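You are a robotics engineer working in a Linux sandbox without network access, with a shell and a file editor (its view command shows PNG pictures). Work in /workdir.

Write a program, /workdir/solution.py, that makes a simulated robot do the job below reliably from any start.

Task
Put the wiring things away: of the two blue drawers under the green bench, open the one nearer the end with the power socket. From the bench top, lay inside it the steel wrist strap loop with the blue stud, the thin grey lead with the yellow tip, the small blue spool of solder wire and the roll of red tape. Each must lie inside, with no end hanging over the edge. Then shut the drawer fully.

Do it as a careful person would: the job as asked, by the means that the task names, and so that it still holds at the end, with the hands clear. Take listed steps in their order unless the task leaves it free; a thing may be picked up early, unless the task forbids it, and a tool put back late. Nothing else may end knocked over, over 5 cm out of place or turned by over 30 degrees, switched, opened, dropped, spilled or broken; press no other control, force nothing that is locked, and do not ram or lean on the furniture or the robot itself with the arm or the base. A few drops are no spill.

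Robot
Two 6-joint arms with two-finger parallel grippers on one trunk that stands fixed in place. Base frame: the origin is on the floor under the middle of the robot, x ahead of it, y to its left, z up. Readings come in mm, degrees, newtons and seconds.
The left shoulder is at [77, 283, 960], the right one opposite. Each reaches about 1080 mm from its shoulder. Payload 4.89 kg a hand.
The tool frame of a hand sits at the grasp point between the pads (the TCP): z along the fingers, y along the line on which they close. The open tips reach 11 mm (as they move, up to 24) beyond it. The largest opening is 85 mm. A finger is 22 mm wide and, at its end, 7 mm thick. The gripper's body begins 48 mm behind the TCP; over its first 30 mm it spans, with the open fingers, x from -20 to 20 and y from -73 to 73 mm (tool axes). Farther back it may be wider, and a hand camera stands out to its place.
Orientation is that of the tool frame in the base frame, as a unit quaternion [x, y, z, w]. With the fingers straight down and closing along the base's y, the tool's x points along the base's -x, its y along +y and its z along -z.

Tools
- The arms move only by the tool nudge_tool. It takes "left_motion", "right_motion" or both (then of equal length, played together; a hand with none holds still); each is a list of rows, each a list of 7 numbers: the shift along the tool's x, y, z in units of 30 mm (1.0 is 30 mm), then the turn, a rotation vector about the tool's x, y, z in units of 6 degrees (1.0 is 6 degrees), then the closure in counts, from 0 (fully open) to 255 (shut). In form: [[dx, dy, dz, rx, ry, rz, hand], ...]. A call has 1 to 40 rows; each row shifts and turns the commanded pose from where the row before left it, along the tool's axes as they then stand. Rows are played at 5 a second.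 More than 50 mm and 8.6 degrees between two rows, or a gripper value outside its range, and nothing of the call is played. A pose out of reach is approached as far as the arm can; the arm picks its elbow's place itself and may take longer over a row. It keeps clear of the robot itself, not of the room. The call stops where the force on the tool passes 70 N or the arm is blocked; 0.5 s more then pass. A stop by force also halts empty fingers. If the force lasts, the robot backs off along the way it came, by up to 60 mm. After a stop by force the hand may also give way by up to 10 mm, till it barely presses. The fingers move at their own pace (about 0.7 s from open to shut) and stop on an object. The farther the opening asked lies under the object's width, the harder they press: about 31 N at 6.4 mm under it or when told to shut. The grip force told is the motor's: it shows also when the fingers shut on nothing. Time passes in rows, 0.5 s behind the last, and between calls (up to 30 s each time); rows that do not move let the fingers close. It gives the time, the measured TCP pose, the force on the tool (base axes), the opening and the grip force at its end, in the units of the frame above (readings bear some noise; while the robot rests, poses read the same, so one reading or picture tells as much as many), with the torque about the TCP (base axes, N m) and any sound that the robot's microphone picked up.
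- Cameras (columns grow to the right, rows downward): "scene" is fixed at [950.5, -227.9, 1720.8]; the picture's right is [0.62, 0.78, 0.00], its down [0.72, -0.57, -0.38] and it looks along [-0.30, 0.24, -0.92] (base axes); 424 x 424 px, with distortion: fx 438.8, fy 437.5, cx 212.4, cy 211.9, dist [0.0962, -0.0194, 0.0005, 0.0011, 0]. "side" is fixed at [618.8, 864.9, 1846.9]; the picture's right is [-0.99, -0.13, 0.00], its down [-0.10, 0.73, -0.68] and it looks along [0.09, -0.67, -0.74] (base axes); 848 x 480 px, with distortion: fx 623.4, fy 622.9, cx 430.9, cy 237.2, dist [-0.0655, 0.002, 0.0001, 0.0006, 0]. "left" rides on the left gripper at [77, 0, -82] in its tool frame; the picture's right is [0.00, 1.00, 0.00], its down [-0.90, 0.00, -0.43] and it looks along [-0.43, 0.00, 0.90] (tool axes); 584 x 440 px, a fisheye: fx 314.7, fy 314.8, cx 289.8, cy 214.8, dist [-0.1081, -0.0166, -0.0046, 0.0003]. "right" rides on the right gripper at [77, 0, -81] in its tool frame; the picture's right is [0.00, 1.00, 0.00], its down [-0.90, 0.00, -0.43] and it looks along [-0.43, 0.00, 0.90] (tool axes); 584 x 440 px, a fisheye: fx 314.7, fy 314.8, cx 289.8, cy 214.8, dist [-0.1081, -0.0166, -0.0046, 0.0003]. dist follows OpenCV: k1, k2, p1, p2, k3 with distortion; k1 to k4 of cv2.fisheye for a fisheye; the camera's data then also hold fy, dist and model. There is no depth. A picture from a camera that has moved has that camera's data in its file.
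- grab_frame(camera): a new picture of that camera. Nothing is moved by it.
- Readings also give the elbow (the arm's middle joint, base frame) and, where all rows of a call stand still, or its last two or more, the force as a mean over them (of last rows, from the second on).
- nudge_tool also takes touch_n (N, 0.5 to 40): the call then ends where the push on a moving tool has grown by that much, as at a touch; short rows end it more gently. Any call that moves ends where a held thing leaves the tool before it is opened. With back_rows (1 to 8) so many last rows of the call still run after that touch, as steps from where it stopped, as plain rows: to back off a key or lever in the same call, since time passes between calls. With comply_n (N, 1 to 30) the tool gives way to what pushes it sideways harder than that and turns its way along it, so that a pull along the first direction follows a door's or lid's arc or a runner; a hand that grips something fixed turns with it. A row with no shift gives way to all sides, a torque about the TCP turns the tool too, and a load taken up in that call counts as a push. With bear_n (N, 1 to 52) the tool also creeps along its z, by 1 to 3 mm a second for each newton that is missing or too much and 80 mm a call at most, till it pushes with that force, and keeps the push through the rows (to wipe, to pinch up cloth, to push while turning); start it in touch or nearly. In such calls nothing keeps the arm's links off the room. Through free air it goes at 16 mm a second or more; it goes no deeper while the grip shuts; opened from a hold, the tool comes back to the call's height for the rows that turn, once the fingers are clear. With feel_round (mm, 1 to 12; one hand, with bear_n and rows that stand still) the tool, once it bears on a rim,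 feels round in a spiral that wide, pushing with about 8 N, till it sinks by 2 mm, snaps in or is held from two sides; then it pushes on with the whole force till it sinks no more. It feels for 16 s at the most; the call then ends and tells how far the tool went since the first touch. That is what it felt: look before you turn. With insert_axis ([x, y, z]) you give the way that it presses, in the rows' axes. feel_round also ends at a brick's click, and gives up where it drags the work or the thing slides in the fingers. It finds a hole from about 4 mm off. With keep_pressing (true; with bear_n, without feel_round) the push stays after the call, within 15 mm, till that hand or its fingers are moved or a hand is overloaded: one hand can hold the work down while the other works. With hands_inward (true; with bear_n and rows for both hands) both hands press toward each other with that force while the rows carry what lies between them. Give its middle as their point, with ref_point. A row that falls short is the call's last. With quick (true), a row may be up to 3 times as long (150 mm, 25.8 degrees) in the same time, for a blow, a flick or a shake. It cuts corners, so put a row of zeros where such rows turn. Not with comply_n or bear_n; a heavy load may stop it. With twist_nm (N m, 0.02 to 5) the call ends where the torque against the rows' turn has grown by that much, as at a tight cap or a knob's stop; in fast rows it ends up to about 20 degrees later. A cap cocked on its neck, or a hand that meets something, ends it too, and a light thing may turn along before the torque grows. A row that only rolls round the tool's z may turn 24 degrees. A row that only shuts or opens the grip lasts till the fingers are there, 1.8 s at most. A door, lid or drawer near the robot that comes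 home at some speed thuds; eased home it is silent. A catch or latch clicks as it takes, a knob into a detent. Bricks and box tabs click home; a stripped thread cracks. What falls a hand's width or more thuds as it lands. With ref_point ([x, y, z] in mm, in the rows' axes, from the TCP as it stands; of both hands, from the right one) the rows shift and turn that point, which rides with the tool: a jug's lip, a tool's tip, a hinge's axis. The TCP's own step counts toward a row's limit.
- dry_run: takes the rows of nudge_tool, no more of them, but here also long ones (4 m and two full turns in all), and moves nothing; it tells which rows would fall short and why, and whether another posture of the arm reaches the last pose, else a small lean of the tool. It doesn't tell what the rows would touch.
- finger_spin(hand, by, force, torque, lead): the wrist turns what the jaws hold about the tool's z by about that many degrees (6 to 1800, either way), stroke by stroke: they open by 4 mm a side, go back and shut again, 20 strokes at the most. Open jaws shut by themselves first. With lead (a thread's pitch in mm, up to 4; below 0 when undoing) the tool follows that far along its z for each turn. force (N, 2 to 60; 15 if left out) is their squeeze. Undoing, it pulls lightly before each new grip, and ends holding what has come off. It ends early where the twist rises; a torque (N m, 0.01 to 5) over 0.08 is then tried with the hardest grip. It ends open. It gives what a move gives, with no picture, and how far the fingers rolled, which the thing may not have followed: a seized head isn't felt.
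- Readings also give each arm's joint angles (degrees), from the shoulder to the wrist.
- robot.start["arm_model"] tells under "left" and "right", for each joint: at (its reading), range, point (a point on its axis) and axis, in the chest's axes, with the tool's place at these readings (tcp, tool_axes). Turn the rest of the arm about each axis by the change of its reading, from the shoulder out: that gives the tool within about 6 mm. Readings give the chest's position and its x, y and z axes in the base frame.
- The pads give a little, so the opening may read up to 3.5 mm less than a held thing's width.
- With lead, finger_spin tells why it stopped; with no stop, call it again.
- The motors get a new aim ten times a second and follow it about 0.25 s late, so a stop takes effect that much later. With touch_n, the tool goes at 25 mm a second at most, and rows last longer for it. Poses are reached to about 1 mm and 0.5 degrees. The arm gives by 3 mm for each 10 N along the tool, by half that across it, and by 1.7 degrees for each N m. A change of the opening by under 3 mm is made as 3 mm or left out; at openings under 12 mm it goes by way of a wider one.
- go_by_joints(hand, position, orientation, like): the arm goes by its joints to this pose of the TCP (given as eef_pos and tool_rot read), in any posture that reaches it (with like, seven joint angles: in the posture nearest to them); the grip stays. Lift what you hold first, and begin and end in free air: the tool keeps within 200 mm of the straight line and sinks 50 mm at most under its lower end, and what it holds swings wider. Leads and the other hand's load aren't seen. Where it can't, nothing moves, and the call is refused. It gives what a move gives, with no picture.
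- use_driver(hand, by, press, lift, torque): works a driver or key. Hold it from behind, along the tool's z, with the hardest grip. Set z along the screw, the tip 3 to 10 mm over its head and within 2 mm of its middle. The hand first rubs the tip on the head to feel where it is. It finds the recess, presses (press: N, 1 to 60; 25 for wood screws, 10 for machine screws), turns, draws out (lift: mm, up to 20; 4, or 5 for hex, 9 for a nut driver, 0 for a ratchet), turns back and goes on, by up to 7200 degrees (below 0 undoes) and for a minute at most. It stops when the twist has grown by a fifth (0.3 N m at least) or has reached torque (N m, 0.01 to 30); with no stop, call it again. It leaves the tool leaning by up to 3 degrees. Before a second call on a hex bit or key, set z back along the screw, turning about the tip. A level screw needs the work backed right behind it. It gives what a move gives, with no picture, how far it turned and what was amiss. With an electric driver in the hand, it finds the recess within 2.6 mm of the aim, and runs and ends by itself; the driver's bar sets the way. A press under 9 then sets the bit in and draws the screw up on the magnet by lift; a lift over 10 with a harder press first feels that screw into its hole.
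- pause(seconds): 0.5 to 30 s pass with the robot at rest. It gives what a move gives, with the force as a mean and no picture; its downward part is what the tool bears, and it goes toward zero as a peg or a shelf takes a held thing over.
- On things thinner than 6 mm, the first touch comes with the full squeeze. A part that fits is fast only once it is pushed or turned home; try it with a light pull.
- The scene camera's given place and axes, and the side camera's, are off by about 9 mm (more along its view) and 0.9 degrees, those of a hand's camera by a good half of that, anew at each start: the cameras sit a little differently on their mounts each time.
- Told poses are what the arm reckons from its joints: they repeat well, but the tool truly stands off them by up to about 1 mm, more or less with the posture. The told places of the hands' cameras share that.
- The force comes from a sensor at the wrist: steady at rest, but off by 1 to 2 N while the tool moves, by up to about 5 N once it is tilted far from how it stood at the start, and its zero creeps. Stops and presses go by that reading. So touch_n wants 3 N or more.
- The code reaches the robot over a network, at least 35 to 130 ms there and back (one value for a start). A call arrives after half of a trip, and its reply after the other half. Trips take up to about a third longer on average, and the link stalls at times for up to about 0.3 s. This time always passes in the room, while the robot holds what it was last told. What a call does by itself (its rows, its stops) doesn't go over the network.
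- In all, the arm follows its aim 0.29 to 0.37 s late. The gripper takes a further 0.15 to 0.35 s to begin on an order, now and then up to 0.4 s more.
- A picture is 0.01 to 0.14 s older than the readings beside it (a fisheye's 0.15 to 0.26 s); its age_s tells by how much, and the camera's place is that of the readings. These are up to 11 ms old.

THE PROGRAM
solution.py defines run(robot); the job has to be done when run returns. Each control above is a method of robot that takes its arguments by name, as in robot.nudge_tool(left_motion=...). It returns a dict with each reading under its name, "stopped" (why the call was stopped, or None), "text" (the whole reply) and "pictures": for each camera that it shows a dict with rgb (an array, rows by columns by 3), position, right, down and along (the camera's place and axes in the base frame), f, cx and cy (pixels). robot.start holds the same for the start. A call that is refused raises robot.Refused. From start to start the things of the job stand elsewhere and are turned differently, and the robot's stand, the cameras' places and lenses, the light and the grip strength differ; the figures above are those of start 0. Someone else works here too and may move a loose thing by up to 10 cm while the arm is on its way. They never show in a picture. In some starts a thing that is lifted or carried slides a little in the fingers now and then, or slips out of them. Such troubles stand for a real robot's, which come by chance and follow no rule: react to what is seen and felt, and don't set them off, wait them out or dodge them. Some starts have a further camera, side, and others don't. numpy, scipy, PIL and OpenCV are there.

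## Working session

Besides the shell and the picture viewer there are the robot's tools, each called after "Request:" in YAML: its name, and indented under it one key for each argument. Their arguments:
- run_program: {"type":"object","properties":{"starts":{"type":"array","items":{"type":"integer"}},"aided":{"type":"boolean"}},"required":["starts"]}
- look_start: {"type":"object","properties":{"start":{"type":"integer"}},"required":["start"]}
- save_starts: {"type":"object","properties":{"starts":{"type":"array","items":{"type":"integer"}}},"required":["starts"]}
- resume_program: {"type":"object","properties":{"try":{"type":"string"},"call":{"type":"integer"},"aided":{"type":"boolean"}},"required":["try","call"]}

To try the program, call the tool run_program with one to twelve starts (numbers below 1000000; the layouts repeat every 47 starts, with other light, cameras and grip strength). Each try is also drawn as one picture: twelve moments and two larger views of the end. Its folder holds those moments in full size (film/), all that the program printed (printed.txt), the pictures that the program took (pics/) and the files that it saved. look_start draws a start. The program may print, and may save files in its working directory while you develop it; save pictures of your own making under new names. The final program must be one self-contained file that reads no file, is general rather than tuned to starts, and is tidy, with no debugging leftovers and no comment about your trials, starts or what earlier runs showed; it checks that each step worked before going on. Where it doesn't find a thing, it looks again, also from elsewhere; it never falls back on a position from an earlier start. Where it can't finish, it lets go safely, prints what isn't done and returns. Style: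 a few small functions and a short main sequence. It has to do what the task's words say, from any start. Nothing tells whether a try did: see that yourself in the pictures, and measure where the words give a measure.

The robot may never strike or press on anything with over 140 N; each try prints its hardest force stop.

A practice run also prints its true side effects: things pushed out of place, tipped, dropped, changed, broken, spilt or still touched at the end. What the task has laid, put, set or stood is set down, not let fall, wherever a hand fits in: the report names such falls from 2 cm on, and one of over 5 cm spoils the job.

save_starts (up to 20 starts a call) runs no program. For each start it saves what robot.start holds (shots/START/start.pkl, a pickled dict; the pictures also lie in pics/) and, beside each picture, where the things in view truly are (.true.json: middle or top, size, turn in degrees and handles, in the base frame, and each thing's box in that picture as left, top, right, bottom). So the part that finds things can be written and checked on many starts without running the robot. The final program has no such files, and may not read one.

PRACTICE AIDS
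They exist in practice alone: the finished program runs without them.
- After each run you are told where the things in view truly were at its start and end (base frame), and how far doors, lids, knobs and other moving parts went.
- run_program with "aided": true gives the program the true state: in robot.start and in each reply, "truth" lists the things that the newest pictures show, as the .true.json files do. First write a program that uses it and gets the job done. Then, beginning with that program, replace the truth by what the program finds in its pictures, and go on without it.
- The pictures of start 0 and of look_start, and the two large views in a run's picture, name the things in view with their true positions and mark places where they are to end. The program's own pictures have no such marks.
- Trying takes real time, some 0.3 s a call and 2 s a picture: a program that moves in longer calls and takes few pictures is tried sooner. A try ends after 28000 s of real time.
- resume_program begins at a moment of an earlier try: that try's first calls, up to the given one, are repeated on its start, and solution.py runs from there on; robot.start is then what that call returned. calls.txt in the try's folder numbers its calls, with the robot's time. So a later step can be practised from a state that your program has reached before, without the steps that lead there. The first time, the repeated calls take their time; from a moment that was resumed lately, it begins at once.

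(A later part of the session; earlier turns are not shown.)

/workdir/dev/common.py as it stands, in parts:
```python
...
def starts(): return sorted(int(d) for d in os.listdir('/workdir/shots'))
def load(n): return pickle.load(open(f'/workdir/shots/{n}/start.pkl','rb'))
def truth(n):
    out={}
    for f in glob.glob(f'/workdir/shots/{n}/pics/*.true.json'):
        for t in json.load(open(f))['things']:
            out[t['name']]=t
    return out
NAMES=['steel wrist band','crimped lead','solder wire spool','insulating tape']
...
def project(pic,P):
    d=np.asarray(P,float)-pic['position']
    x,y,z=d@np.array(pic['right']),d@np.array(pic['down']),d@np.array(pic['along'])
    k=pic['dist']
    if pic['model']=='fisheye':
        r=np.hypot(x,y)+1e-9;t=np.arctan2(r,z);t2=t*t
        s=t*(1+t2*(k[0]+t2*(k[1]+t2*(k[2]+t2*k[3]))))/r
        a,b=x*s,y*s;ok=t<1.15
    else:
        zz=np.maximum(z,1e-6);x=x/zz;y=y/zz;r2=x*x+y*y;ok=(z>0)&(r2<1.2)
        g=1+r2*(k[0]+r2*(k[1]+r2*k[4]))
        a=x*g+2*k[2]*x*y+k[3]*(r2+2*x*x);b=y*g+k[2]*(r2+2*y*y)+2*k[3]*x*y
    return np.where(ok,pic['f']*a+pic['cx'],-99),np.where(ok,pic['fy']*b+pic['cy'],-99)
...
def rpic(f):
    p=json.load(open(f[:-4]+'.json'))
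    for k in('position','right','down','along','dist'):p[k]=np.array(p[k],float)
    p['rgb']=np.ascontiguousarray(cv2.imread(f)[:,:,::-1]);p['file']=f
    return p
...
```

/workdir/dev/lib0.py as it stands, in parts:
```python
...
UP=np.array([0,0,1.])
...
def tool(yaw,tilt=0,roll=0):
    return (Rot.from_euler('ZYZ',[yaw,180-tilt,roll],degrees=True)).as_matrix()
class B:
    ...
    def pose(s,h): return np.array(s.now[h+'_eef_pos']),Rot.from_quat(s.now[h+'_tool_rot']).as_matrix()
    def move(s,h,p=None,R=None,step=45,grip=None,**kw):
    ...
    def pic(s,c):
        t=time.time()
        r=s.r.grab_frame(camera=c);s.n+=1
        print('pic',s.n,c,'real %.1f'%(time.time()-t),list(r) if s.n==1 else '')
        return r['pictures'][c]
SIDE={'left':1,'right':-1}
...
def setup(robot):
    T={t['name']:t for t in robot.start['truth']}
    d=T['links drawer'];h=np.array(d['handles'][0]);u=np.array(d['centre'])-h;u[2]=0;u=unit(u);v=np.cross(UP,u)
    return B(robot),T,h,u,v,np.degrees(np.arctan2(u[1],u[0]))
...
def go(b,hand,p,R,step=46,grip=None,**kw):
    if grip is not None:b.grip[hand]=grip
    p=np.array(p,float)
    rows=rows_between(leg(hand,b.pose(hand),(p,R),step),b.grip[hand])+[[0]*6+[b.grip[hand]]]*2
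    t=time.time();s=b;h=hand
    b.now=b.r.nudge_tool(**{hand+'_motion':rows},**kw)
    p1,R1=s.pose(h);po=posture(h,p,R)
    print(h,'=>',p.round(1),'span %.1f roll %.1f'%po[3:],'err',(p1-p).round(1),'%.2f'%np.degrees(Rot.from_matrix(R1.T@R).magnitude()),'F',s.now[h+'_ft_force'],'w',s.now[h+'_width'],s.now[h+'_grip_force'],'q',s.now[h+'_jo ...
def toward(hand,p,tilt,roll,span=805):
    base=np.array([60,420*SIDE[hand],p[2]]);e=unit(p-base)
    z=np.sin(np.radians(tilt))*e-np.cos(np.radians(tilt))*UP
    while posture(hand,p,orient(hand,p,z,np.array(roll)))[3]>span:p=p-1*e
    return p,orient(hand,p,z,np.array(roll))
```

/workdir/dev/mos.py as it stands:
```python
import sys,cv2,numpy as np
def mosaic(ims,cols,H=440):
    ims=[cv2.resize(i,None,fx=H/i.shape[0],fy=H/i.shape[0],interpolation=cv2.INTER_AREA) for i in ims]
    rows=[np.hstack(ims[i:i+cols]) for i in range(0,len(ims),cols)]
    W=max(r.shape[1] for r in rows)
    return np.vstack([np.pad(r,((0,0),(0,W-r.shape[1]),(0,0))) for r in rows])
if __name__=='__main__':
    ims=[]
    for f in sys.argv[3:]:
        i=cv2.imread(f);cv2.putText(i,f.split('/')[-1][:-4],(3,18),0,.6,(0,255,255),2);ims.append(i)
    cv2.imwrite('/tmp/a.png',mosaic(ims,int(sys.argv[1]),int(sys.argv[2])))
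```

View /workdir/start0/pics/000_side.png

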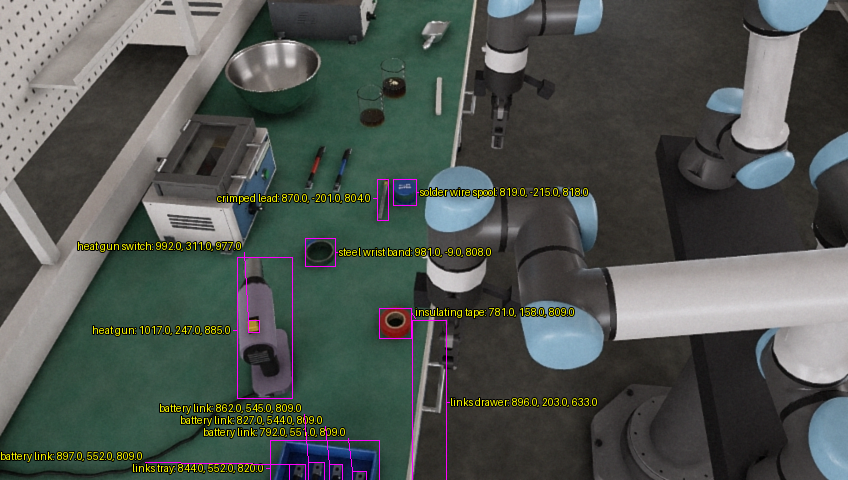

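View /tmp/a.png

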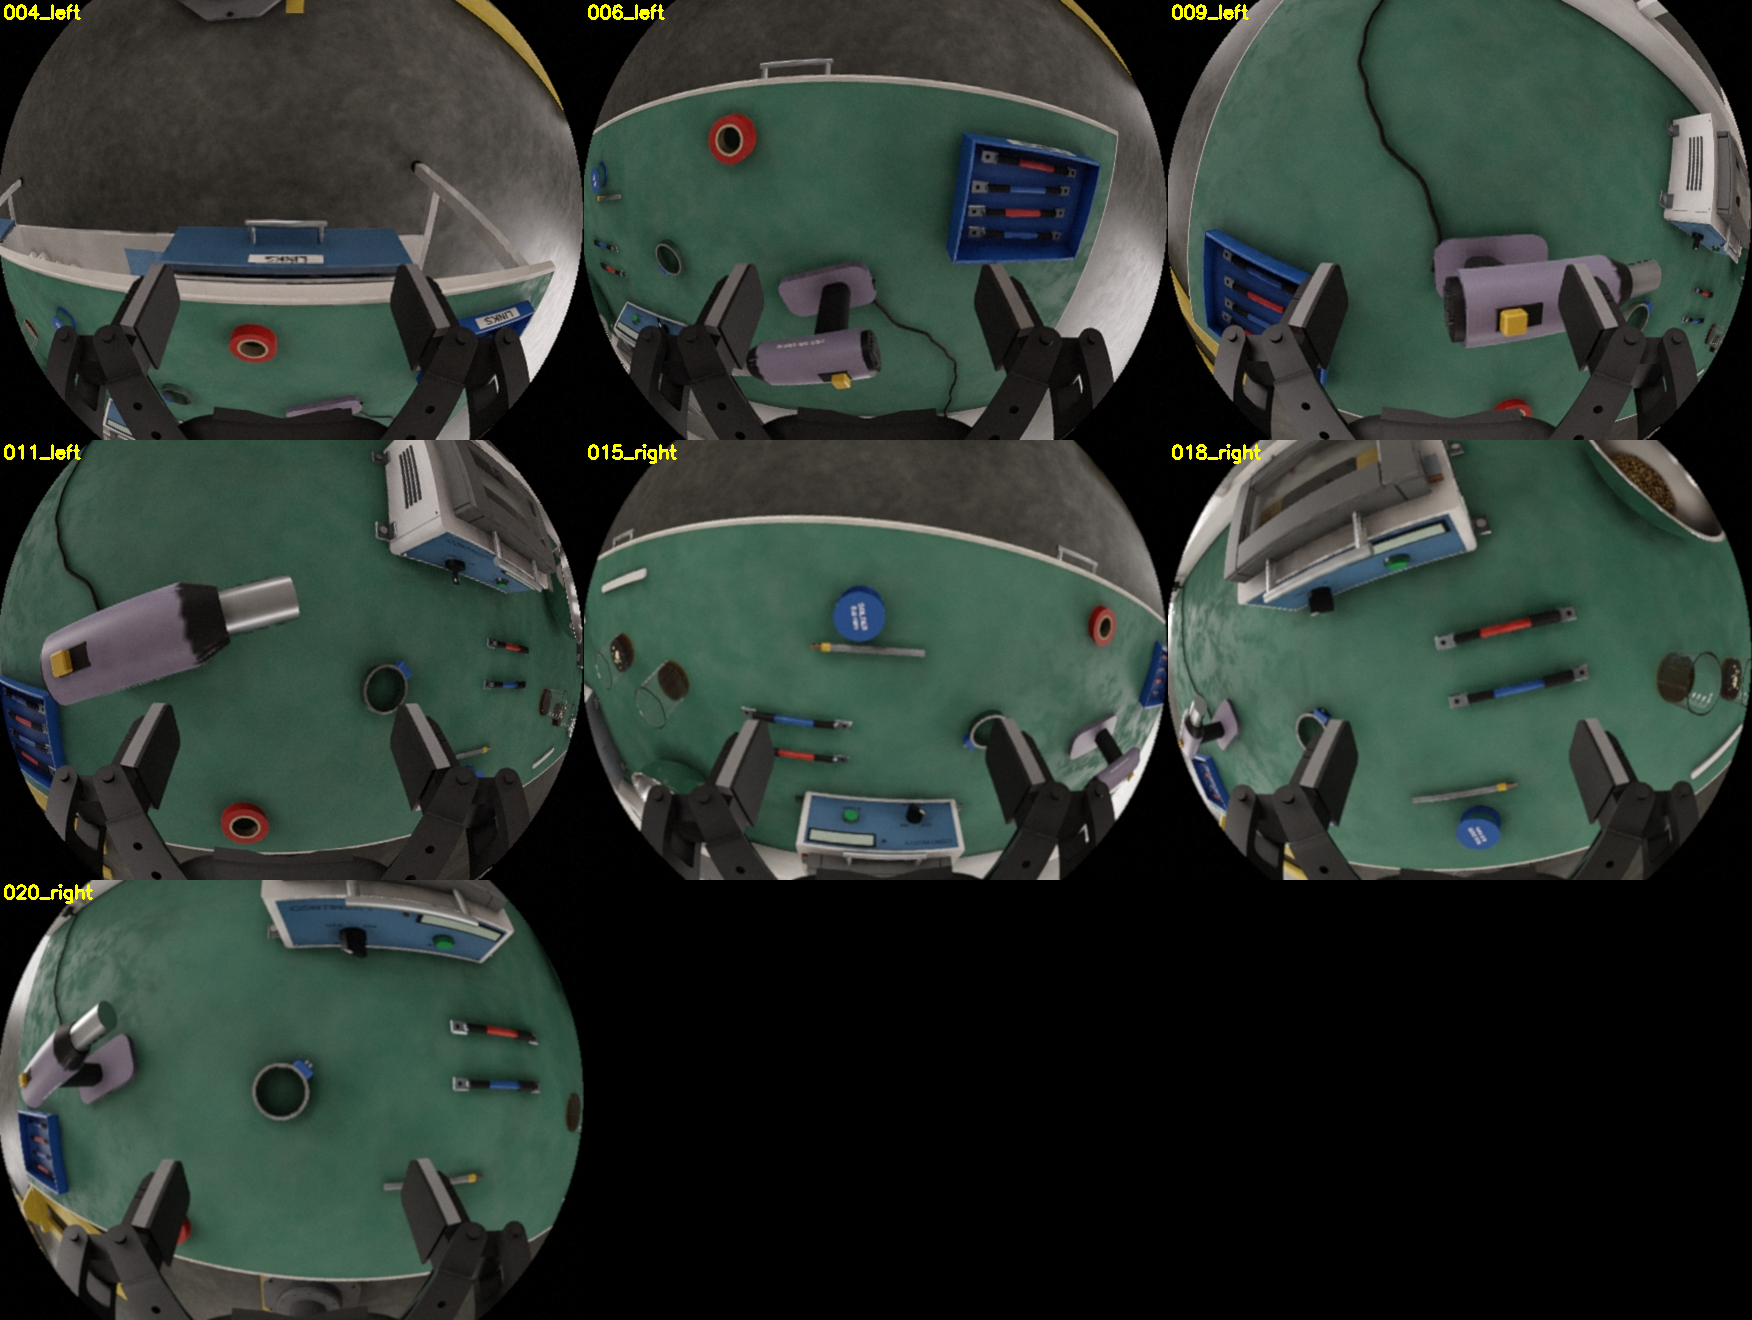

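```bash
cd /workdir && python - <<'E'
import sys;sys.path.insert(0,'dev')
from common import *
t=truth(0)
for n in NAMES+['links drawer']:print(t[n])
E
cat > dev/exp7.py <<'E'
def run(robot):
    import sys
    sys.stdout=open('log.txt','w',buffering=1)
    b,T,h,u,v,yaw=setup(robot)
    at=lambda a,c,z:np.array([*(h+a*u+c*v)[:2],z])
    park=lambda hand:go(b,hand,*toward(hand,np.array([400,600.*SIDE[hand],1090]),0,0))
    cnt=lambda w:float(np.clip((85.2-w)*3,0,255))
    park('right')
    R=tool(yaw,25,90);z=R[:,2];g=at(0,0,646)-8*z
    go(b,'left',g-300*z,R,grip=cnt(30));go(b,'left',g-60*z,R);b.pic('left');go(b,'left',g,R,step=15)
    b.move('left',grip=255)
    b.move('left',g-130*u,step=15,comply_n=8)
    b.now=robot.pause(seconds=.5);print(b.now['text'])
    b.move('left',grip=cnt(30))
    g=b.pose('left')[0]
    go(b,'left',g-140*z,R)
    R2=tool(yaw,0,90);s=(g+8*z-h)@u;print('open',s)
    go(b,'left',at(44+s,0,780),R2,grip=cnt(45));b.pic('left')
    go(b,'left',at(44+s,0,718),R2,step=15);b.move('left',grip=255);b.pic('side')
    b.move('left',at(44-320,0,718),step=20,comply_n=8)
    b.now=robot.pause(seconds=.5);print(b.now['text'])
    b.move('left',grip=cnt(45));rim=b.pose('left')[0];s=(rim-h)@u-44;print('open',s)
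    go(b,'left',rim+150*UP,R2)
    go(b,'left',at(-100,0,880),tool(yaw),grip=0);b.pic('left')
    def pick(hand,name,w,zz,gy,to,ty):
        c=np.array(T[name]['centre']);p=np.array([*c[:2],zz]);R=tool(gy)
        go(b,hand,p+100*UP,R,grip=cnt(w));b.pic(hand)
        go(b,hand,p,R,step=20);b.pic(hand);b.move(hand,grip=255);b.pic(hand)
        go(b,hand,p+100*UP,R,step=25);b.pic(hand);b.pic('scene')
        q=at(to[0]+s,to[1],zz-195);R=tool(ty)
        go(b,hand,q+295*UP,R);go(b,hand,q+25*UP,R);b.pic(hand)
        b.move(hand,q-5*UP,R,step=4,touch_n=4)
        b.move(hand,grip=cnt(w));go(b,hand,q+100*UP,R);b.pic(hand);go(b,hand,q+300*UP,R)
    pick('left','insulating tape',85,821,yaw,(120,120),yaw)
    park('left')
    pick('right','steel wrist band',85,821,30,(200,-130),yaw)
    pick('right','solder wire spool',80,826,0,(130,-130),yaw)
    pick('right','crimped lead',25,825.5,-90,(240,0),yaw-90)
    park('right')
    go(b,'left',rim+200*UP,R2,grip=cnt(45));go(b,'left',rim,R2,step=25);b.move('left',grip=255)
    b.move('left',at(44-125,0,718),step=20,comply_n=8)
    b.move('left',grip=cnt(45));rim=b.pose('left')[0];s=(rim-h)@u-44;print('open',s)
    go(b,'left',rim+70*UP,R2)
    g=at(s,0,646)-8*z
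    go(b,'left',g-140*z,R,grip=cnt(30));go(b,'left',g,R,step=20);b.move('left',grip=255)
    b.move('left',at(-15,0,646)-8*z,step=15,comply_n=8)
    b.move('left',at(25,0,646)-8*z,step=3,touch_n=20);print(b.now['text'])
    b.move('left',grip=cnt(30));go(b,'left',b.pose('left')[0]-300*z,R);park('left')
E
cat dev/lib0.py dev/exp7.py > solution.py
```

```text
{'name': 'steel wrist band', 'centre': [981.0, -9.0, 808.0], 'size': [74.0, 64.0, 16.0], 'yaw': -44.0, 'tilt': 0, 'foot_top_z': [800.0, 816.0], 'box': [90, 300, 119, 333]}
{'name': 'crimped lead', 'centre': [870.0, -201.0, 804.0], 'size': [140.0, 7.0, 8.0], 'yaw': -87.0, 'tilt': 0, 'foot_top_z': [800.0, 808.0], 'handles': [[869.0, -181.0, 804.0]], 'box': [25, 256, 53, 269]}
{'name': 'solder wire spool', 'centre': [819.0, -215.0, 818.0], 'size': [56.0, 55.0, 36.0], 'yaw': 14.0, 'tilt': 0, 'foot_top_z': [800.0, 836.0], 'box': [16, 229, 36, 263]}
{'name': 'insulating tape', 'centre': [781.0, 158.0, 809.0], 'size': [62.0, 62.0, 19.0], 'yaw': 105.0, 'tilt': 0, 'foot_top_z': [800.0, 819.0], 'box': [126, 212, 169, 258]}
{'name': 'links drawer', 'centre': [896.0, 203.0, 633.0], 'handles': [[682.0, 200.0, 646.0]], 'moves': 'slides', 'axis': [-1.0, -0.01, 0.0], 'now': 0.0, 'shut_open': [0.0, 363.0], 'box': [95, 132, 315, 181]}
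```

Request:
run_program:
  starts: [0]
  aided: true

```text
start 0: the program ran to its end; ended at 175 s after 105 calls; force stops 0; side effects: none; picture: runs/007_start0/film.png
truly, at the start (base frame, mm): links drawer middle [896.0, 203.0, 633.0], slid to 0.0 (shut 0.0, open 363.0); steel wrist band middle [981.0, -9.0, 808.0], turned -44.0 degrees; crimped lead middle [870.0, -201.0, 804.0], turned -87.0 degrees; solder wire spool middle [819.0, -215.0, 818.0], turned 14.0 degrees; insulating tape middle [781.0, 158.0, 809.0], turned 105.0 degrees; heat gun switch middle [992.0, 311.0, 977.0], slid to 0.0 (shut 0.0, open 14.0); battery link middle [792.0, 551.0, 809.0], turned -91.0 degrees; battery link middle [827.0, 544.0, 809.0], turned -87.0 degrees; links tray middle [844.0, 552.0, 820.0], turned -89.0 degrees; battery link middle [862.0, 545.0, 809.0], turned -87.0 degrees; heat gun middle [1017.0, 247.0, 885.0], turned -69.0 degrees; battery link middle [897.0, 552.0, 809.0], turned -91.0 degrees
truly, at the end (base frame, mm): links drawer middle [896.0, 203.0, 633.0], slid to -0.0 (shut 0.0, open 363.0); steel wrist band middle [981.0, -9.0, 808.0], turned -44.0 degrees; crimped lead middle [921.0, 201.0, 609.0], turned -89.0 degrees; solder wire spool middle [775.0, -133.0, 818.0], turned 11.0 degrees; insulating tape middle [799.0, 320.0, 614.0], turned 106.0 degrees
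truly, parts that move: links drawer slides from 0 (shut) to 363 (open) mm: 0 at the start, 0 to 312.9 on the way, -0 at the end; heat gun switch slides from 0 (shut) to 14 (open) mm: 0 at the start, 0 to 0 on the way, 0 at the end; continuity tester power switch turns from 0 (shut) to 90 (open) degrees: 0 at the start, 0 to 0 on the way, 0 at the end; continuity tester start button slides from 0 (shut) to 4 (open) mm: -0 at the start, -0 to -0 on the way, -0 at the end; continuity tester lid turns from 0 (shut) to 85 (open) degrees: -0 at the start, -0 to -0 on the way, -0 at the end
```

```bash
cd /workdir && ls runs/007_start0 runs/007_start0/pics | head -80 | tr '\n' ' '; sed -E 's/ q \[[^]]*\]//' runs/007_start0/log.txt | cut -c1-190 | grep -v '^pic' | grep -v -E '^(right_|chest|left_(joint|elbow|tool))'
```

```text
runs/007_start0: calls.txt film film.png log.txt pics printed.txt solution.py  runs/007_start0/pics: 000_left.json 000_left.png 000_right.json 000_right.png 000_scene.json 000_scene.png 000_side.json 000_side.png 005_left.json 005_left.png 015_left.json 015_left.png 019_side.json 019_side.png 027_left.json 027_left.png 029_left.json 029_left.png 031_left.json 031_left.png 034_left.json 034_left.png 036_left.json 036_left.png 037_scene.json 037_scene.png 041_left.json 041_left.png 046_left.json 046_left.png 051_right.json 051_right.png 054_right.json 054_right.png 056_right.json 056_right.png 058_right.json 058_right.png 059_scene.json 059_scene.png 063_right.json 063_right.png 068_right.json 068_right.png 072_right.json 072_right.png 074_right.json 074_right.png 076_right.json 076_right.png 079_right.json 079_right.png 080_scene.json 080_scene.png 084_right.json 084_right.png 089_right.json 089_right.png 093_right.json 093_right.png 095_right.json 095_right.png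 097_right.json 097_right.png 099_right.json 099_right.png 100_scene.json 100_scene.png 103_right.json 103_right.png right => [ 400. -600. 1090.] span 454.2 roll -0.0 err [ 0.1  0.7 -1.5] 0.32 F [0.0, 0.1, 0.3] w 85.2 0.1 None t 3.5
left => [551.8 198.2 925.1] span 366.6 roll 77.9 err [-0.   0.1  0.5] 0.29 F [0.9, 0.9, 1.7] w 29.9 0.1 None t 7.0
left => [653.3 199.6 707.6] span 437.4 roll 80.3 err [-0.4 -0.5 -0.7] 0.34 F [0.7, 1.2, 1.2] w 29.9 0.0 None t 9.2
left => [678.6 200.  653.3] span 472.7 roll 80.7 err [ 1.1  0.6 -0.3] 0.20 F [0.4, 1.2, 1.6] w 29.9 0.1 None t 11.2
left -> [679.7 200.6 653. ] err [-0.3  0.  -0.1] 0.00 F [-0.9, 1.3, 1.3] w 11.2 31.0 None t 12.7 real 2.7 []
left -> [548.6 198.1 653.3] err [ 4.6  1.  -0.5] 0.75 F [15.1, 3.1, 0.9] w 11.2 30.9 None t 15.1 real 6.2 []
time: 16.2
left_eef_pos: [553.1, 199.1, 652.8]
left_ft_force: [14.2, 3.5, 0.9]
left_mean force: [14.79, 3.26, 0.91]
left_ft_torque: [-0.2, 0.06, -0.19]
left_width: 11.2
left_grip_force: 31.4
left -> [553.1 199.1 652.8] err [0.1 0.  0.1] 0.00 F [1.1, 0.9, 0.7] w 29.9 0.2 None t 17.9 real 3.0 []
left => [494.  198.3 779.8] span 285.5 roll 76.2 err [-4.  -2.   0.9] 0.85 F [0.6, 0.8, 0.7] w 29.9 0.0 None t 19.8
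open -125.41901522687834
left => [600.6 198.9 780. ] span 472.6 roll 80.2 err [ 0.3 -0.1  0.8] 0.42 F [-0.1, -0.1, 0.2] w 45.2 0.1 None t 21.4
left => [600.6 198.9 718. ] span 468.5 roll 80.2 err [-0.3  0.5 -0.3] 0.22 F [0.1, -0.2, 0.9] w 45.2 0.1 None t 23.6
left -> [600.3 199.4 717.7] err [-0.8  0.   0.2] 0.32 F [-3.6, -0.3, 2.4] w 16.0 30.6 None t 25.4 real 2.9 []
left -> [406.  196.1 718. ] err [ 6.2  1.4 -0.2] 0.99 F [14.3, 4.0, 0.0] w 16.0 30.5 None t 28.2 real 6.5 []
time: 29.2
left_eef_pos: [412.1, 197.5, 717.8]
left_ft_force: [14.3, 3.0, 0.2]
left_mean force: [14.21, 3.99, 0.14]
left_ft_torque: [0.2, 0.09, 0.0]
left_width: 16.0
left_grip_force: 30.9
left -> [412.1 197.5 717.8] err [0. 0. 0.] 0.00 F [0.1, 0.0, 0.0] w 44.9 0.0 None t 30.9 real 3.5 []
open -313.90852631888276
left => [412.1 197.5 867.8] span 330.3 roll 75.7 err [-3.2 -1.4  0.4] 0.84 F [-0.2, -0.2, -0.1] w 44.9 0.1 None t 32.8
left => [582.  198.6 880. ] span 479.2 roll -10.1 err [0.6 0.2 0.5] 0.26 F [-0.2, -0.5, 0.7] w 84.8 0.1 None t 36.0
left => [781. 158. 921.] span 686.1 roll -10.7 err [-0.5 -0.7 -1.1] 0.20 F [0.1, -0.1, 0.6] w 84.8 0.2 None t 38.2
left => [781. 158. 821.] span 663.4 roll -10.7 err [ 0.  -0.2  0.1] 0.20 F [0.2, -0.2, 0.8] w 84.8 0.0 None t 40.3
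left -> [781.  157.8 821.1] err [ 0.  -0.1  0.2] 0.23 F [0.2, -0.1, 0.9] w 60.0 30.2 None t 42.5 real 3.4 []
left => [781. 158. 921.] span 686.1 roll -10.7 err [0.  0.6 0. ] 0.47 F [0.2, -0.4, -0.3] w 60.0 30.5 None t 44.4
left => [486.4 317.3 921. ] span 377.0 roll 3.4 err [-0.6 -1.2  1.3] 0.26 F [-0.1, 0.1, -0.2] w 60.0 30.0 None t 47.2
left => [486.4 317.3 651. ] span 324.6 roll 3.4 err [ 0.2 -0.7  0.1] 0.32 F [-0.1, 0.2, 0.5] w 60.0 31.1 None t 49.6
left -> [486.4 317.3 621. ] err [ 0.7 -0.8  7.9] 0.46 F [2.0, -1.8, 2.2] w 60.0 30.2 stopped in row 8 (left hand): the force on the tool changed by as much as was asked; the commanded pose n
left -> [487.1 316.5 628.9] err [-2.4 -5.3 -1.8] 0.81 F [-2.5, -20.4, -0.4] w 79.6 0.1 None t 57.5 real 11.5 []
left => [486.4 317.3 726. ] span 317.8 roll 3.4 err [-0.3  4.7  0.7] 1.13 F [0.0, -0.5, 0.6] w 85.2 0.1 None t 59.2
left => [486.4 317.3 926. ] span 379.7 roll 3.4 err [-0.7  0.   0.5] 0.58 F [0.1, -0.2, 0.4] w 85.2 0.2 None t 61.3
left => [ 400.  600. 1090.] span 454.2 roll 0.0 err [2.1 0.9 0.1] 0.28 F [0.3, -0.7, 0.5] w 85.2 0.1 None t 64.0
right => [981.  -9. 921.] span 922.2 roll -13.6 err [-85.4 -86.1  24. ] 5.88 F [-0.1, 0.1, 0.4] w 85.2 0.0 None t 68.2
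right => [981.  -9. 821.] span 905.5 roll -13.6 err [-82.9 -82.7 116.4] 5.45 F [0.2, 0.1, 0.2] w 85.2 0.0 None t 69.1
right -> [898.1 -91.7 937.4] err [0.1 0.1 0. ] 0.11 F [0.1, 0.0, 0.1] w 0.0 25.4 None t 70.9 real 1.9 []
right => [981.  -9. 921.] span 922.2 roll -13.6 err [-82.5 -81.6  15.6] 5.47 F [0.1, -0.1, 0.5] w 0.0 25.2 None t 71.8
right => [569.9  68.4 921. ] span 627.0 roll 32.0 err [-0.4 -0.6 -1.1] 0.28 F [0.3, 0.4, 0.1] w 0.0 25.1 None t 74.8
right => [569.9  68.4 651. ] span 597.0 roll 32.0 err [0.6 0.1 0.1] 0.38 F [0.3, -0.4, 0.3] w 0.0 25.1 None t 77.0
right -> [569.9  68.4 621. ] err [ 0.6  0.8 23.7] 0.36 F [-0.1, 0.4, 0.4] w 0.0 25.0 stopped in row 4 (right hand): the force on the tool changed by as much as was asked; the commanded pose 
right -> [570.5  69.2 644.7] err [-1.2 14.3 -6.5] 0.38 F [5.5, 50.1, -21.6] w 74.0 0.0 None t 84.2 real 10.2 []
right => [569.9  68.4 726. ] span 593.3 roll 32.0 err [  0.8 -14.7   6.5] 0.11 F [0.1, 0.4, -0.2] w 85.2 0.0 None t 85.6
right => [569.9  68.4 926. ] span 628.7 roll 32.0 err [ 0.7 -0.7  0.1] 0.11 F [0.2, 0.0, 0.2] w 85.2 0.1 None t 87.8
right => [ 819. -215.  926.] span 706.0 roll 5.3 err [-0.1  0.2 -1.9] 0.49 F [0.0, 0.1, 0.3] w 80.4 0.1 None t 90.6
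right => [ 819. -215.  826.] span 683.3 roll 5.3 err [ 0.3 -0.3  0.2] 0.16 F [0.2, -0.3, 0.2] w 80.4 0.1 None t 92.9
right -> [ 819.3 -215.3  826.2] err [ 0.1 -0.1  0. ] 0.00 F [0.2, -0.1, 0.2] w 0.0 25.5 None t 94.6 real 1.7 []
right => [ 819. -215.  926.] span 706.0 roll 5.3 err [-0.3 -0.4  0.1] 0.16 F [0.1, -0.1, 0.2] w 0.0 24.1 None t 96.5
right => [499.9  67.4 926. ] span 581.3 roll 35.4 err [-0.4  0.2  0.6] 0.16 F [0.5, -0.2, 0.2] w 0.0 25.0 None t 99.7
right => [499.9  67.4 656. ] span 546.3 roll 35.4 err [-0.  -0.  -0.2] 0.32 F [0.0, 0.1, 0.2] w 0.0 25.1 None t 102.0
right -> [499.9  67.4 626. ] err [-0.5  0.2 18.2] 0.57 F [0.0, 1.9, 0.7] w 0.0 25.0 stopped in row 6 (right hand): the force on the tool changed by as much as was asked; the commanded pose n
right -> [499.4  67.6 644.2] err [-1.2 13.4 -6. ] 0.66 F [3.7, 51.3, -23.2] w 71.6 0.0 None t 109.4 real 9.2 []
right => [499.9  67.4 731. ] span 542.9 roll 35.4 err [  0.8 -15.4   6.1] 1.20 F [0.5, 0.1, 0.0] w 80.1 0.0 None t 111.0
right => [499.9  67.4 931. ] span 583.1 roll 35.4 err [-0.4  0.4  0.1] 0.50 F [0.1, 0.0, 0.6] w 80.1 0.0 None t 113.2
right => [ 870.  -201.   925.5] span 757.3 roll 95.9 err [ 1.7  1.9 -2.1] 0.41 F [0.1, -0.1, -0.1] w 25.2 0.0 None t 116.7
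right => [ 870.  -201.   825.5] span 736.2 roll 95.9 err [-0.2  0.1  0.1] 0.18 F [0.7, -0.3, 0.2] w 25.2 0.1 None t 118.8
right -> [ 869.8 -200.9  825.6] err [0. 0. 0.] 0.00 F [0.7, -0.2, 0.3] w 7.1 30.9 None t 120.1 real 1.5 []
right => [ 870.  -201.   925.5] span 757.3 roll 95.9 err [ 0.3 -0.4  0.2] 0.18 F [0.6, -0.1, 0.0] w 7.1 30.8 None t 122.0
right => [608.1 199.  925.5] span 745.3 roll 128.3 err [-1.1 -0.2 -1. ] 0.11 F [0.2, -0.1, 0.2] w 7.1 30.8 None t 125.6
right => [608.1 199.  655.5] span 718.5 roll 128.3 err [-0.1 -1.2  0.2] 0.11 F [0.4, 0.0, 0.2] w 7.1 31.4 None t 127.8
right -> [608.1 199.  625.5] err [ 1.  -0.3  5.1] 0.23 F [0.3, -0.1, 1.4] w 7.1 30.9 stopped in row 8 (right hand): the force on the tool changed by as much as was asked; the commanded pose 
right -> [609.1 198.7 630.6] err [-0.5 -0.7 -0.1] 0.00 F [0.4, 0.3, 0.2] w 25.2 0.0 None t 131.9 real 3.2 []
right => [608.1 199.  730.5] span 715.9 roll 128.3 err [-0.1  0.3 -0.1] 0.23 F [0.1, -0.2, 0.4] w 25.2 0.1 None t 133.6
right => [608.1 199.  930.5] span 746.7 roll 128.3 err [ 0.4 -0.6  0.4] 0.36 F [0.3, 0.0, 0.0] w 25.2 0.0 None t 135.7
right => [ 400. -600. 1090.] span 454.2 roll -0.0 err [ 1.4 -0.2 -3.8] 0.28 F [0.5, 0.3, 0.1] w 25.2 0.0 None t 140.6
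left => [412.1 197.5 917.8] span 355.8 roll 75.7 err [-1.   0.1 -1.5] 0.14 F [0.6, -0.1, 1.0] w 45.2 0.1 None t 145.3
left => [412.1 197.5 717.8] span 294.4 roll 75.7 err [0.  0.6 0.3] 0.14 F [0.6, -0.1, 0.9] w 45.2 0.1 None t 148.0
left -> [412.1 198.1 718.1] err [ 0.2 -0.1  0.2] 0.24 F [1.8, 0.1, 1.0] w 16.0 30.9 None t 149.4 real 2.1 []
left -> [601.  198.9 718. ] err [-4.5  1.2  0. ] 1.06 F [-14.0, 3.2, 6.6] w 16.0 30.6 None t 152.1 real 5.4 []
left -> [596.5 200.1 718. ] err [-0.1  0.1  0. ] 0.11 F [0.4, -0.2, 0.3] w 44.9 0.0 None t 153.8 real 2.4 []
open -129.58878656173835
left => [596.4 200.2 788. ] span 469.2 roll 80.3 err [ 3.7 -0.8 -0.7] 0.71 F [0.5, 0.2, 1.0] w 44.9 0.1 None t 155.3
left => [489.9 197.3 780.1] span 282.4 roll 75.9 err [-0.1  0.3  0.3] 0.35 F [1.5, 0.7, 1.8] w 29.9 0.1 None t 156.9
left => [549.  198.1 653.3] span 358.9 roll 77.9 err [0.7 0.4 0. ] 0.22 F [1.0, 1.3, 2.0] w 29.9 0.2 None t 159.6
left -> [549.7 198.5 653.3] err [0.2 0.  0.1] 0.16 F [1.7, 1.3, 1.8] w 11.6 30.5 None t 161.1 real 2.4 []
left -> [663.6 199.7 653.3] err [-5.9 -0.1  0.1] 0.58 F [-12.9, 3.2, 5.2] w 11.6 30.5 None t 163.3 real 4.2 []
left -> [703.6 200.3 653.3] err [-24.4  -0.4  -0.1] 0.25 F [-0.3, 3.5, 2.7] w 11.6 30.3 stopped in row 11 (left hand): the force on the tool changed by as much as was asked; the commanded po
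time: 166.2
left_eef_pos: [679.2, 199.9, 653.2]
left_ft_force: [-0.3, 3.5, 2.7]
left_ft_torque: [-0.18, 0.3, -0.05]
left_width: 11.6
left_grip_force: 30.3
left joints allow a turn about the tool's z of: [90.0, -250.0]
heard: thud
stopped in row 11 (left hand): the force on the tool changed by as much as was asked; the commanded pose now lies on the row's line, as far along as the tool got
left -> [679.2 199.9 653.2] err [ 0.6 -0.7 -0.1] 0.49 F [0.6, 1.3, 1.4] w 29.9 0.1 None t 167.5 real 1.7 []
left => [553.  197.4 925. ] span 367.9 roll 77.9 err [-1.1  0.3 -0.1] 0.17 F [0.8, 1.4, 1.4] w 29.9 0.0 None t 170.0
left => [ 400.  600. 1090.] span 454.2 roll 0.0 err [ 0.5 -0.2 -0.1] 0.17 F [0.4, 0.0, 0.6] w 29.9 0.1 None t 174.7
```

View /workdir/runs/007_start0/film.png

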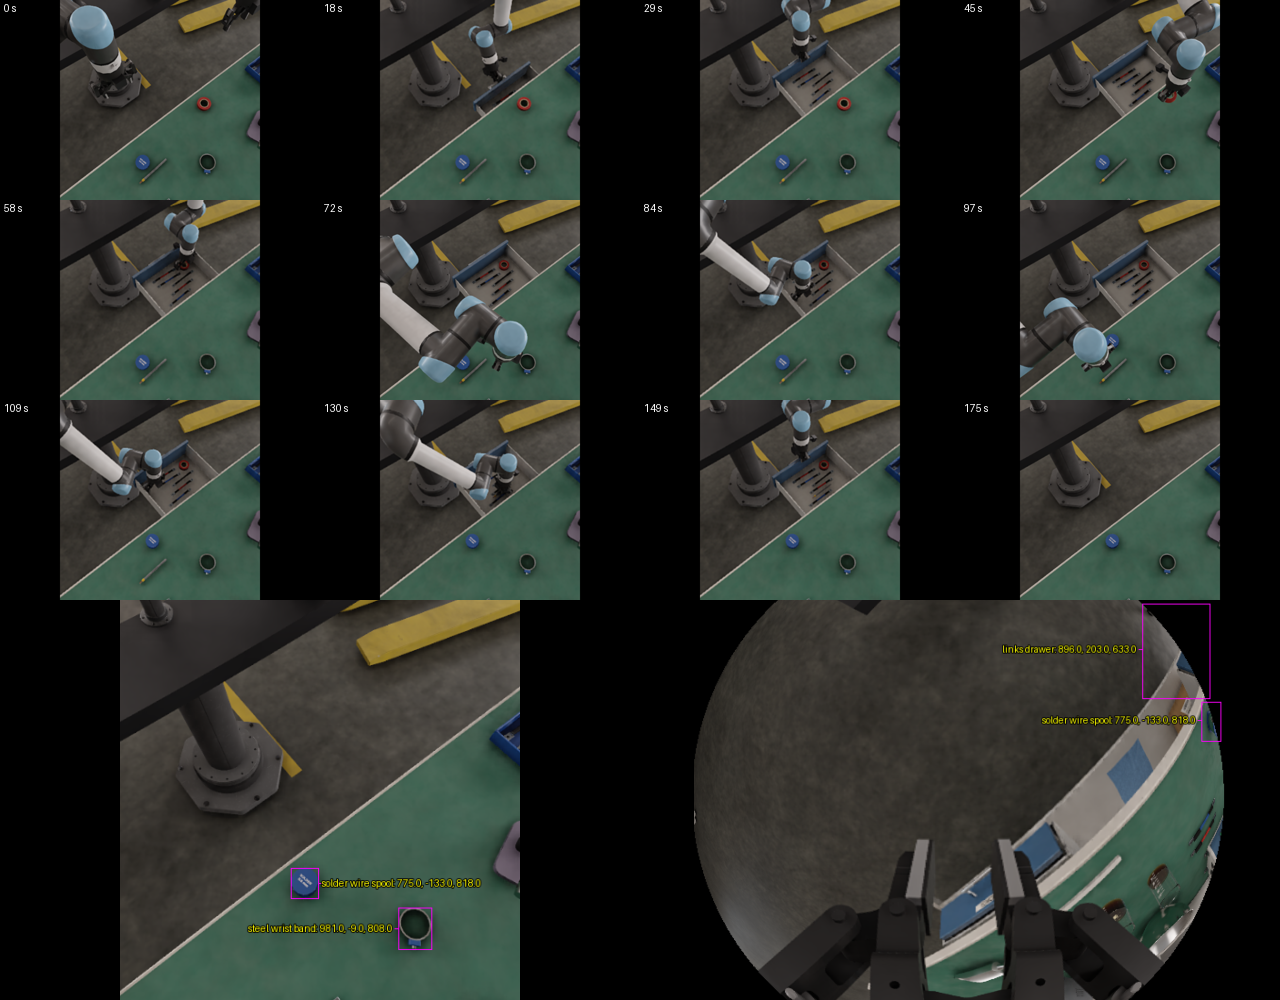

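```bash
cd /workdir && cp -r runs/007_start0 data/ && cd data/007_start0/pics && python ../../../dev/mos.py 3 440 005_left.png 015_left.png 027_left.png 029_left.png 036_left.png 046_left.png 093_right.png 099_right.png 103_right.png; ls
```

```text
000_left.json
000_left.png
000_right.json
000_right.png
000_scene.json
000_scene.png
000_side.json
000_side.png
005_left.json
005_left.png
015_left.json
015_left.png
019_side.json
019_side.png
027_left.json
027_left.png
029_left.json
029_left.png
031_left.json
031_left.png
034_left.json
034_left.png
036_left.json
036_left.png
037_scene.json
037_scene.png
041_left.json
041_left.png
046_left.json
046_left.png
051_right.json
051_right.png
054_right.json
054_right.png
056_right.json
056_right.png
058_right.json
058_right.png
059_scene.json
059_scene.png
063_right.json
063_right.png
068_right.json
068_right.png
072_right.json
072_right.png
074_right.json
074_right.png
076_right.json
076_right.png
079_right.json
079_right.png
080_scene.json
080_scene.png
084_right.json
084_right.png
089_right.json
089_right.png
093_right.json
093_right.png
095_right.json
095_right.png
097_right.json
097_right.png
099_right.json
099_right.png
100_scene.json
100_scene.png
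103_right.json
103_right.png
108_right.json
108_right.png
```

View /tmp/a.png

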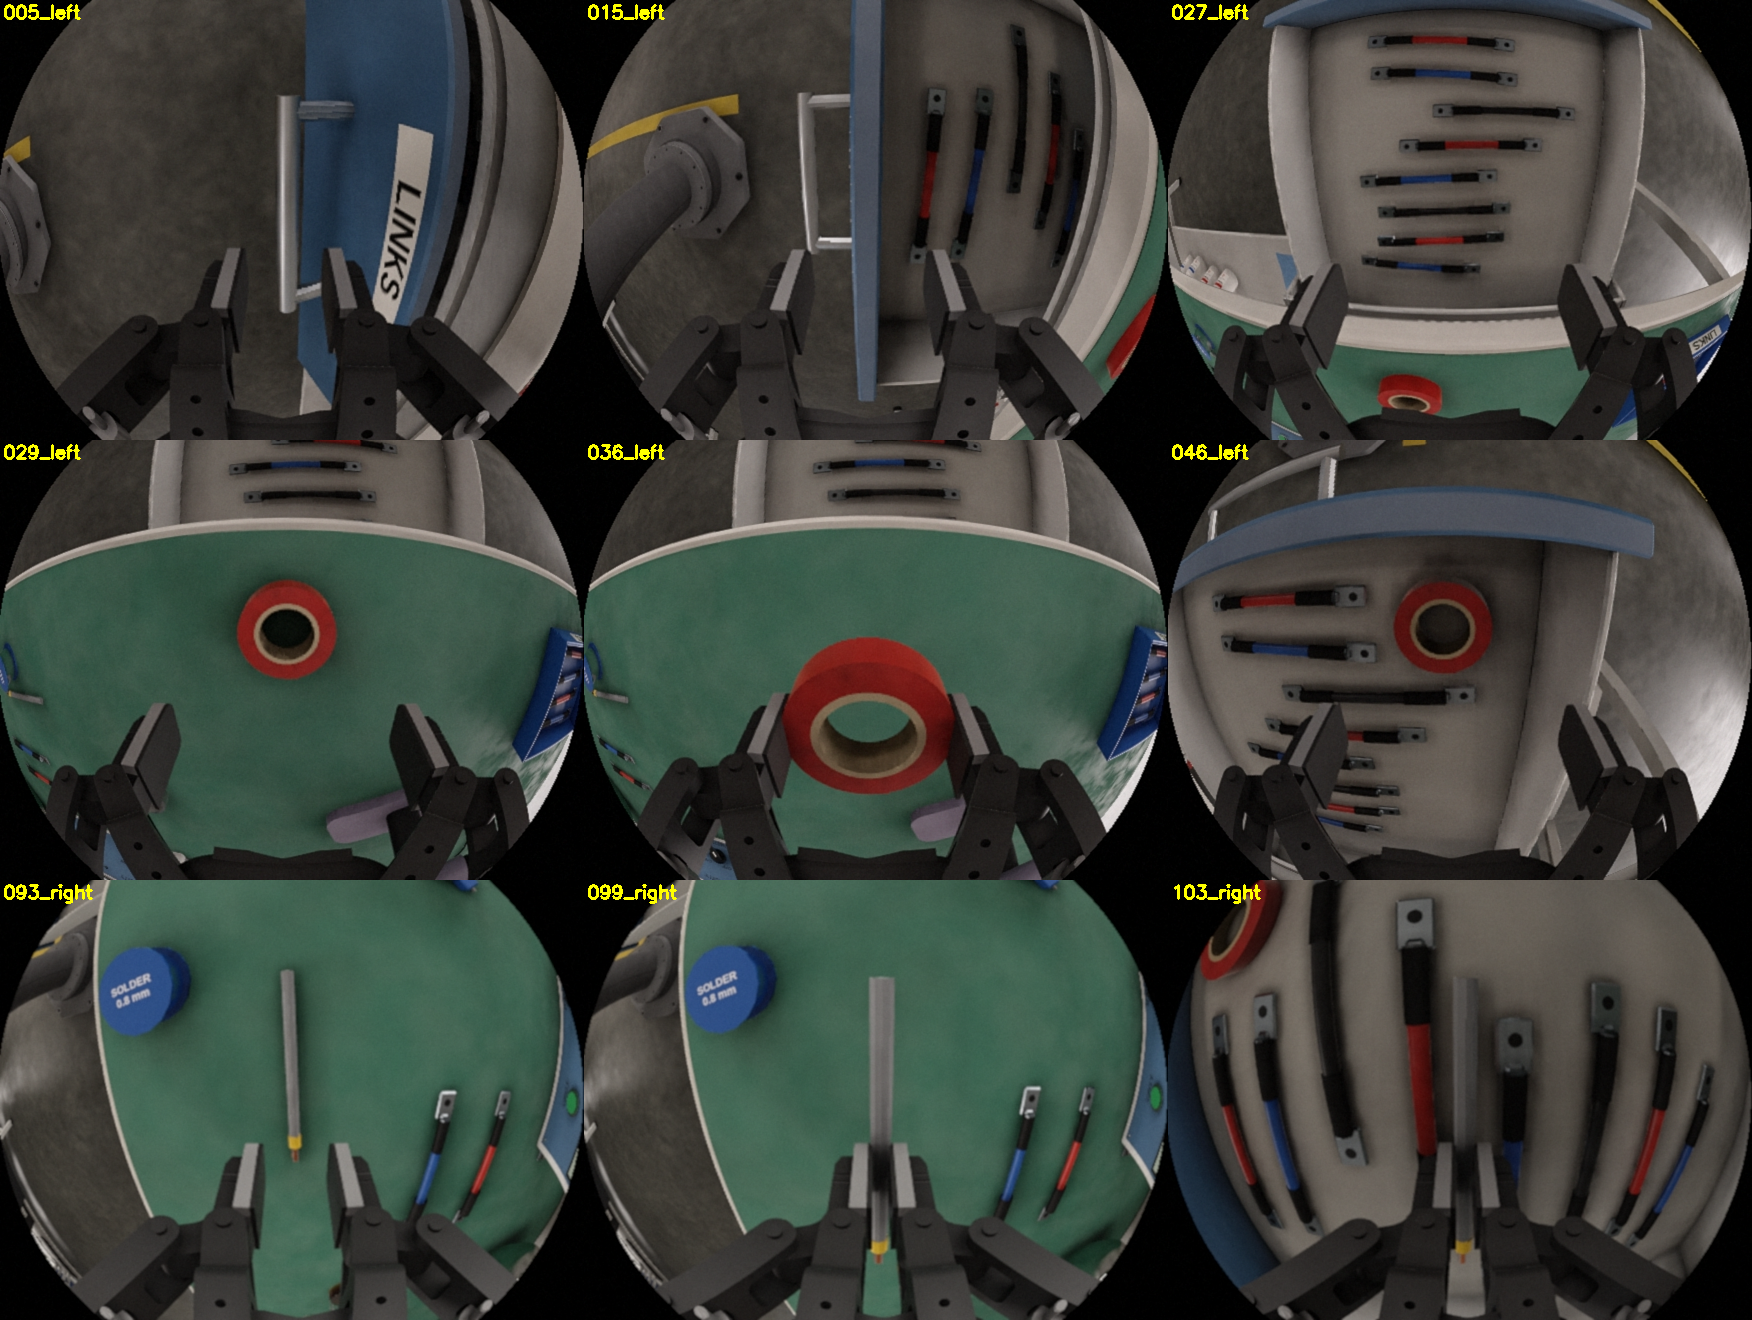

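```bash
cd /workdir && cat > /tmp/t.py <<'E'
import sys;sys.path.insert(0,'/workdir/dev')
from common import *
from scipy.spatial.transform import Rotation as Rot
cal=np.load('/tmp/cal.npy') if os.path.exists('/tmp/cal.npy') else None
print(None if cal is None else cal.shape)
rows=[]
for n in starts():
    s=load(n)
    for c in('left','right'):
        im=cv2.GaussianBlur(s['pictures'][c]['rgb'].astype('f4'),(0,0),1)+4
        a=np.log(im[...,0]/im[...,1]);b=np.log(im[...,2]/im[...,1])
        m=(a<-.25)&(b<0)&(b>-.5)
        g=np.zeros_like(m);g[415:438,230:350]=1
        fl=np.zeros_like(m);fl[60:110,230:350]=1
        raw=s['pictures'][c]['rgb'].astype('f4')
        rows.append([n,m.sum(),np.median(a[m]),np.median(b[m]),np.median(im[...,1][m]),np.median(a[g]),np.median(b[g]),np.median(im[...,1][g]),np.median(a[fl]),np.median(b[fl]),(raw-im+4)[m].std(),raw[:10,:10].mean()])
rows=np.array(rows);np.set_printoptions(precision=2,suppress=True,linewidth=150)
print(np.percentile(rows,[0,5,25,50,75,95,100],axis=0))
E
python /tmp/t.py
```

```text
(94, 5)
[[     0.    12663.       -0.54     -0.25     75.03     -0.38     -0.21     20.18     -0.45     -0.18      1.21      0.13]
 [     2.    25672.45     -0.5      -0.23     83.54     -0.3      -0.11     24.2      -0.09     -0.16      1.36      0.22]
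 [    11.25  46706.25     -0.46     -0.19     91.47     -0.05     -0.06     31.59     -0.04     -0.12      1.8       0.35]
 [    23.    54493.       -0.44     -0.17     98.39     -0.01     -0.02     38.09     -0.       -0.09      2.11      0.55]
 [    34.75  70607.       -0.41     -0.13    104.63      0.04      0.04     47.37      0.02     -0.04      2.49      0.78]
 [    44.    89802.05     -0.37     -0.09    116.77      0.07      0.14     98.26      0.06     -0.01      3.13      1.2 ]
 [    46.   112363.       -0.33     -0.06    132.4       0.11      0.23    186.97      0.08      0.03      4.07      1.41]]
```

```bash
cd /workdir && cat > /tmp/t.py <<'E'
import sys;sys.path.insert(0,'/workdir/dev')
from common import *
from mos import mosaic
ims=[]
for d in sorted(glob.glob('/workdir/data/00[67]*')):
    n=int(d.split('start')[1]);t=truth(n)
    if NAMES[0] not in t: continue
    c=np.array(t[NAMES[0]]['centre']);L=[]
    for f in sorted(glob.glob(d+'/pics/*t.png')):
        p=rpic(f);a,b=project(p,c);dist=np.linalg.norm(c-p['position'])
        if 60<a<520 and 30<b<300:L.append((dist,f,a,b,p))
    for dist,f,a,b,p in sorted(L,key=lambda x:x[0])[:3:2]:
        k=240/(2*55*315/dist)
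        im=cv2.warpAffine(p['rgb'][:,:,::-1],np.array([[k,0,120-k*a],[0,k,120-k*b]]),(240,240),flags=cv2.INTER_CUBIC)
        im=cv2.convertScaleAbs(im,alpha=1.5)
        cv2.putText(im,f'{n} {dist:.0f}',(3,15),0,.5,(0,255,255),1);ims.append(im)
cv2.imwrite('/tmp/a.png',mosaic(ims,6,240))
E
python /tmp/t.py
```

```text
(no output)
```

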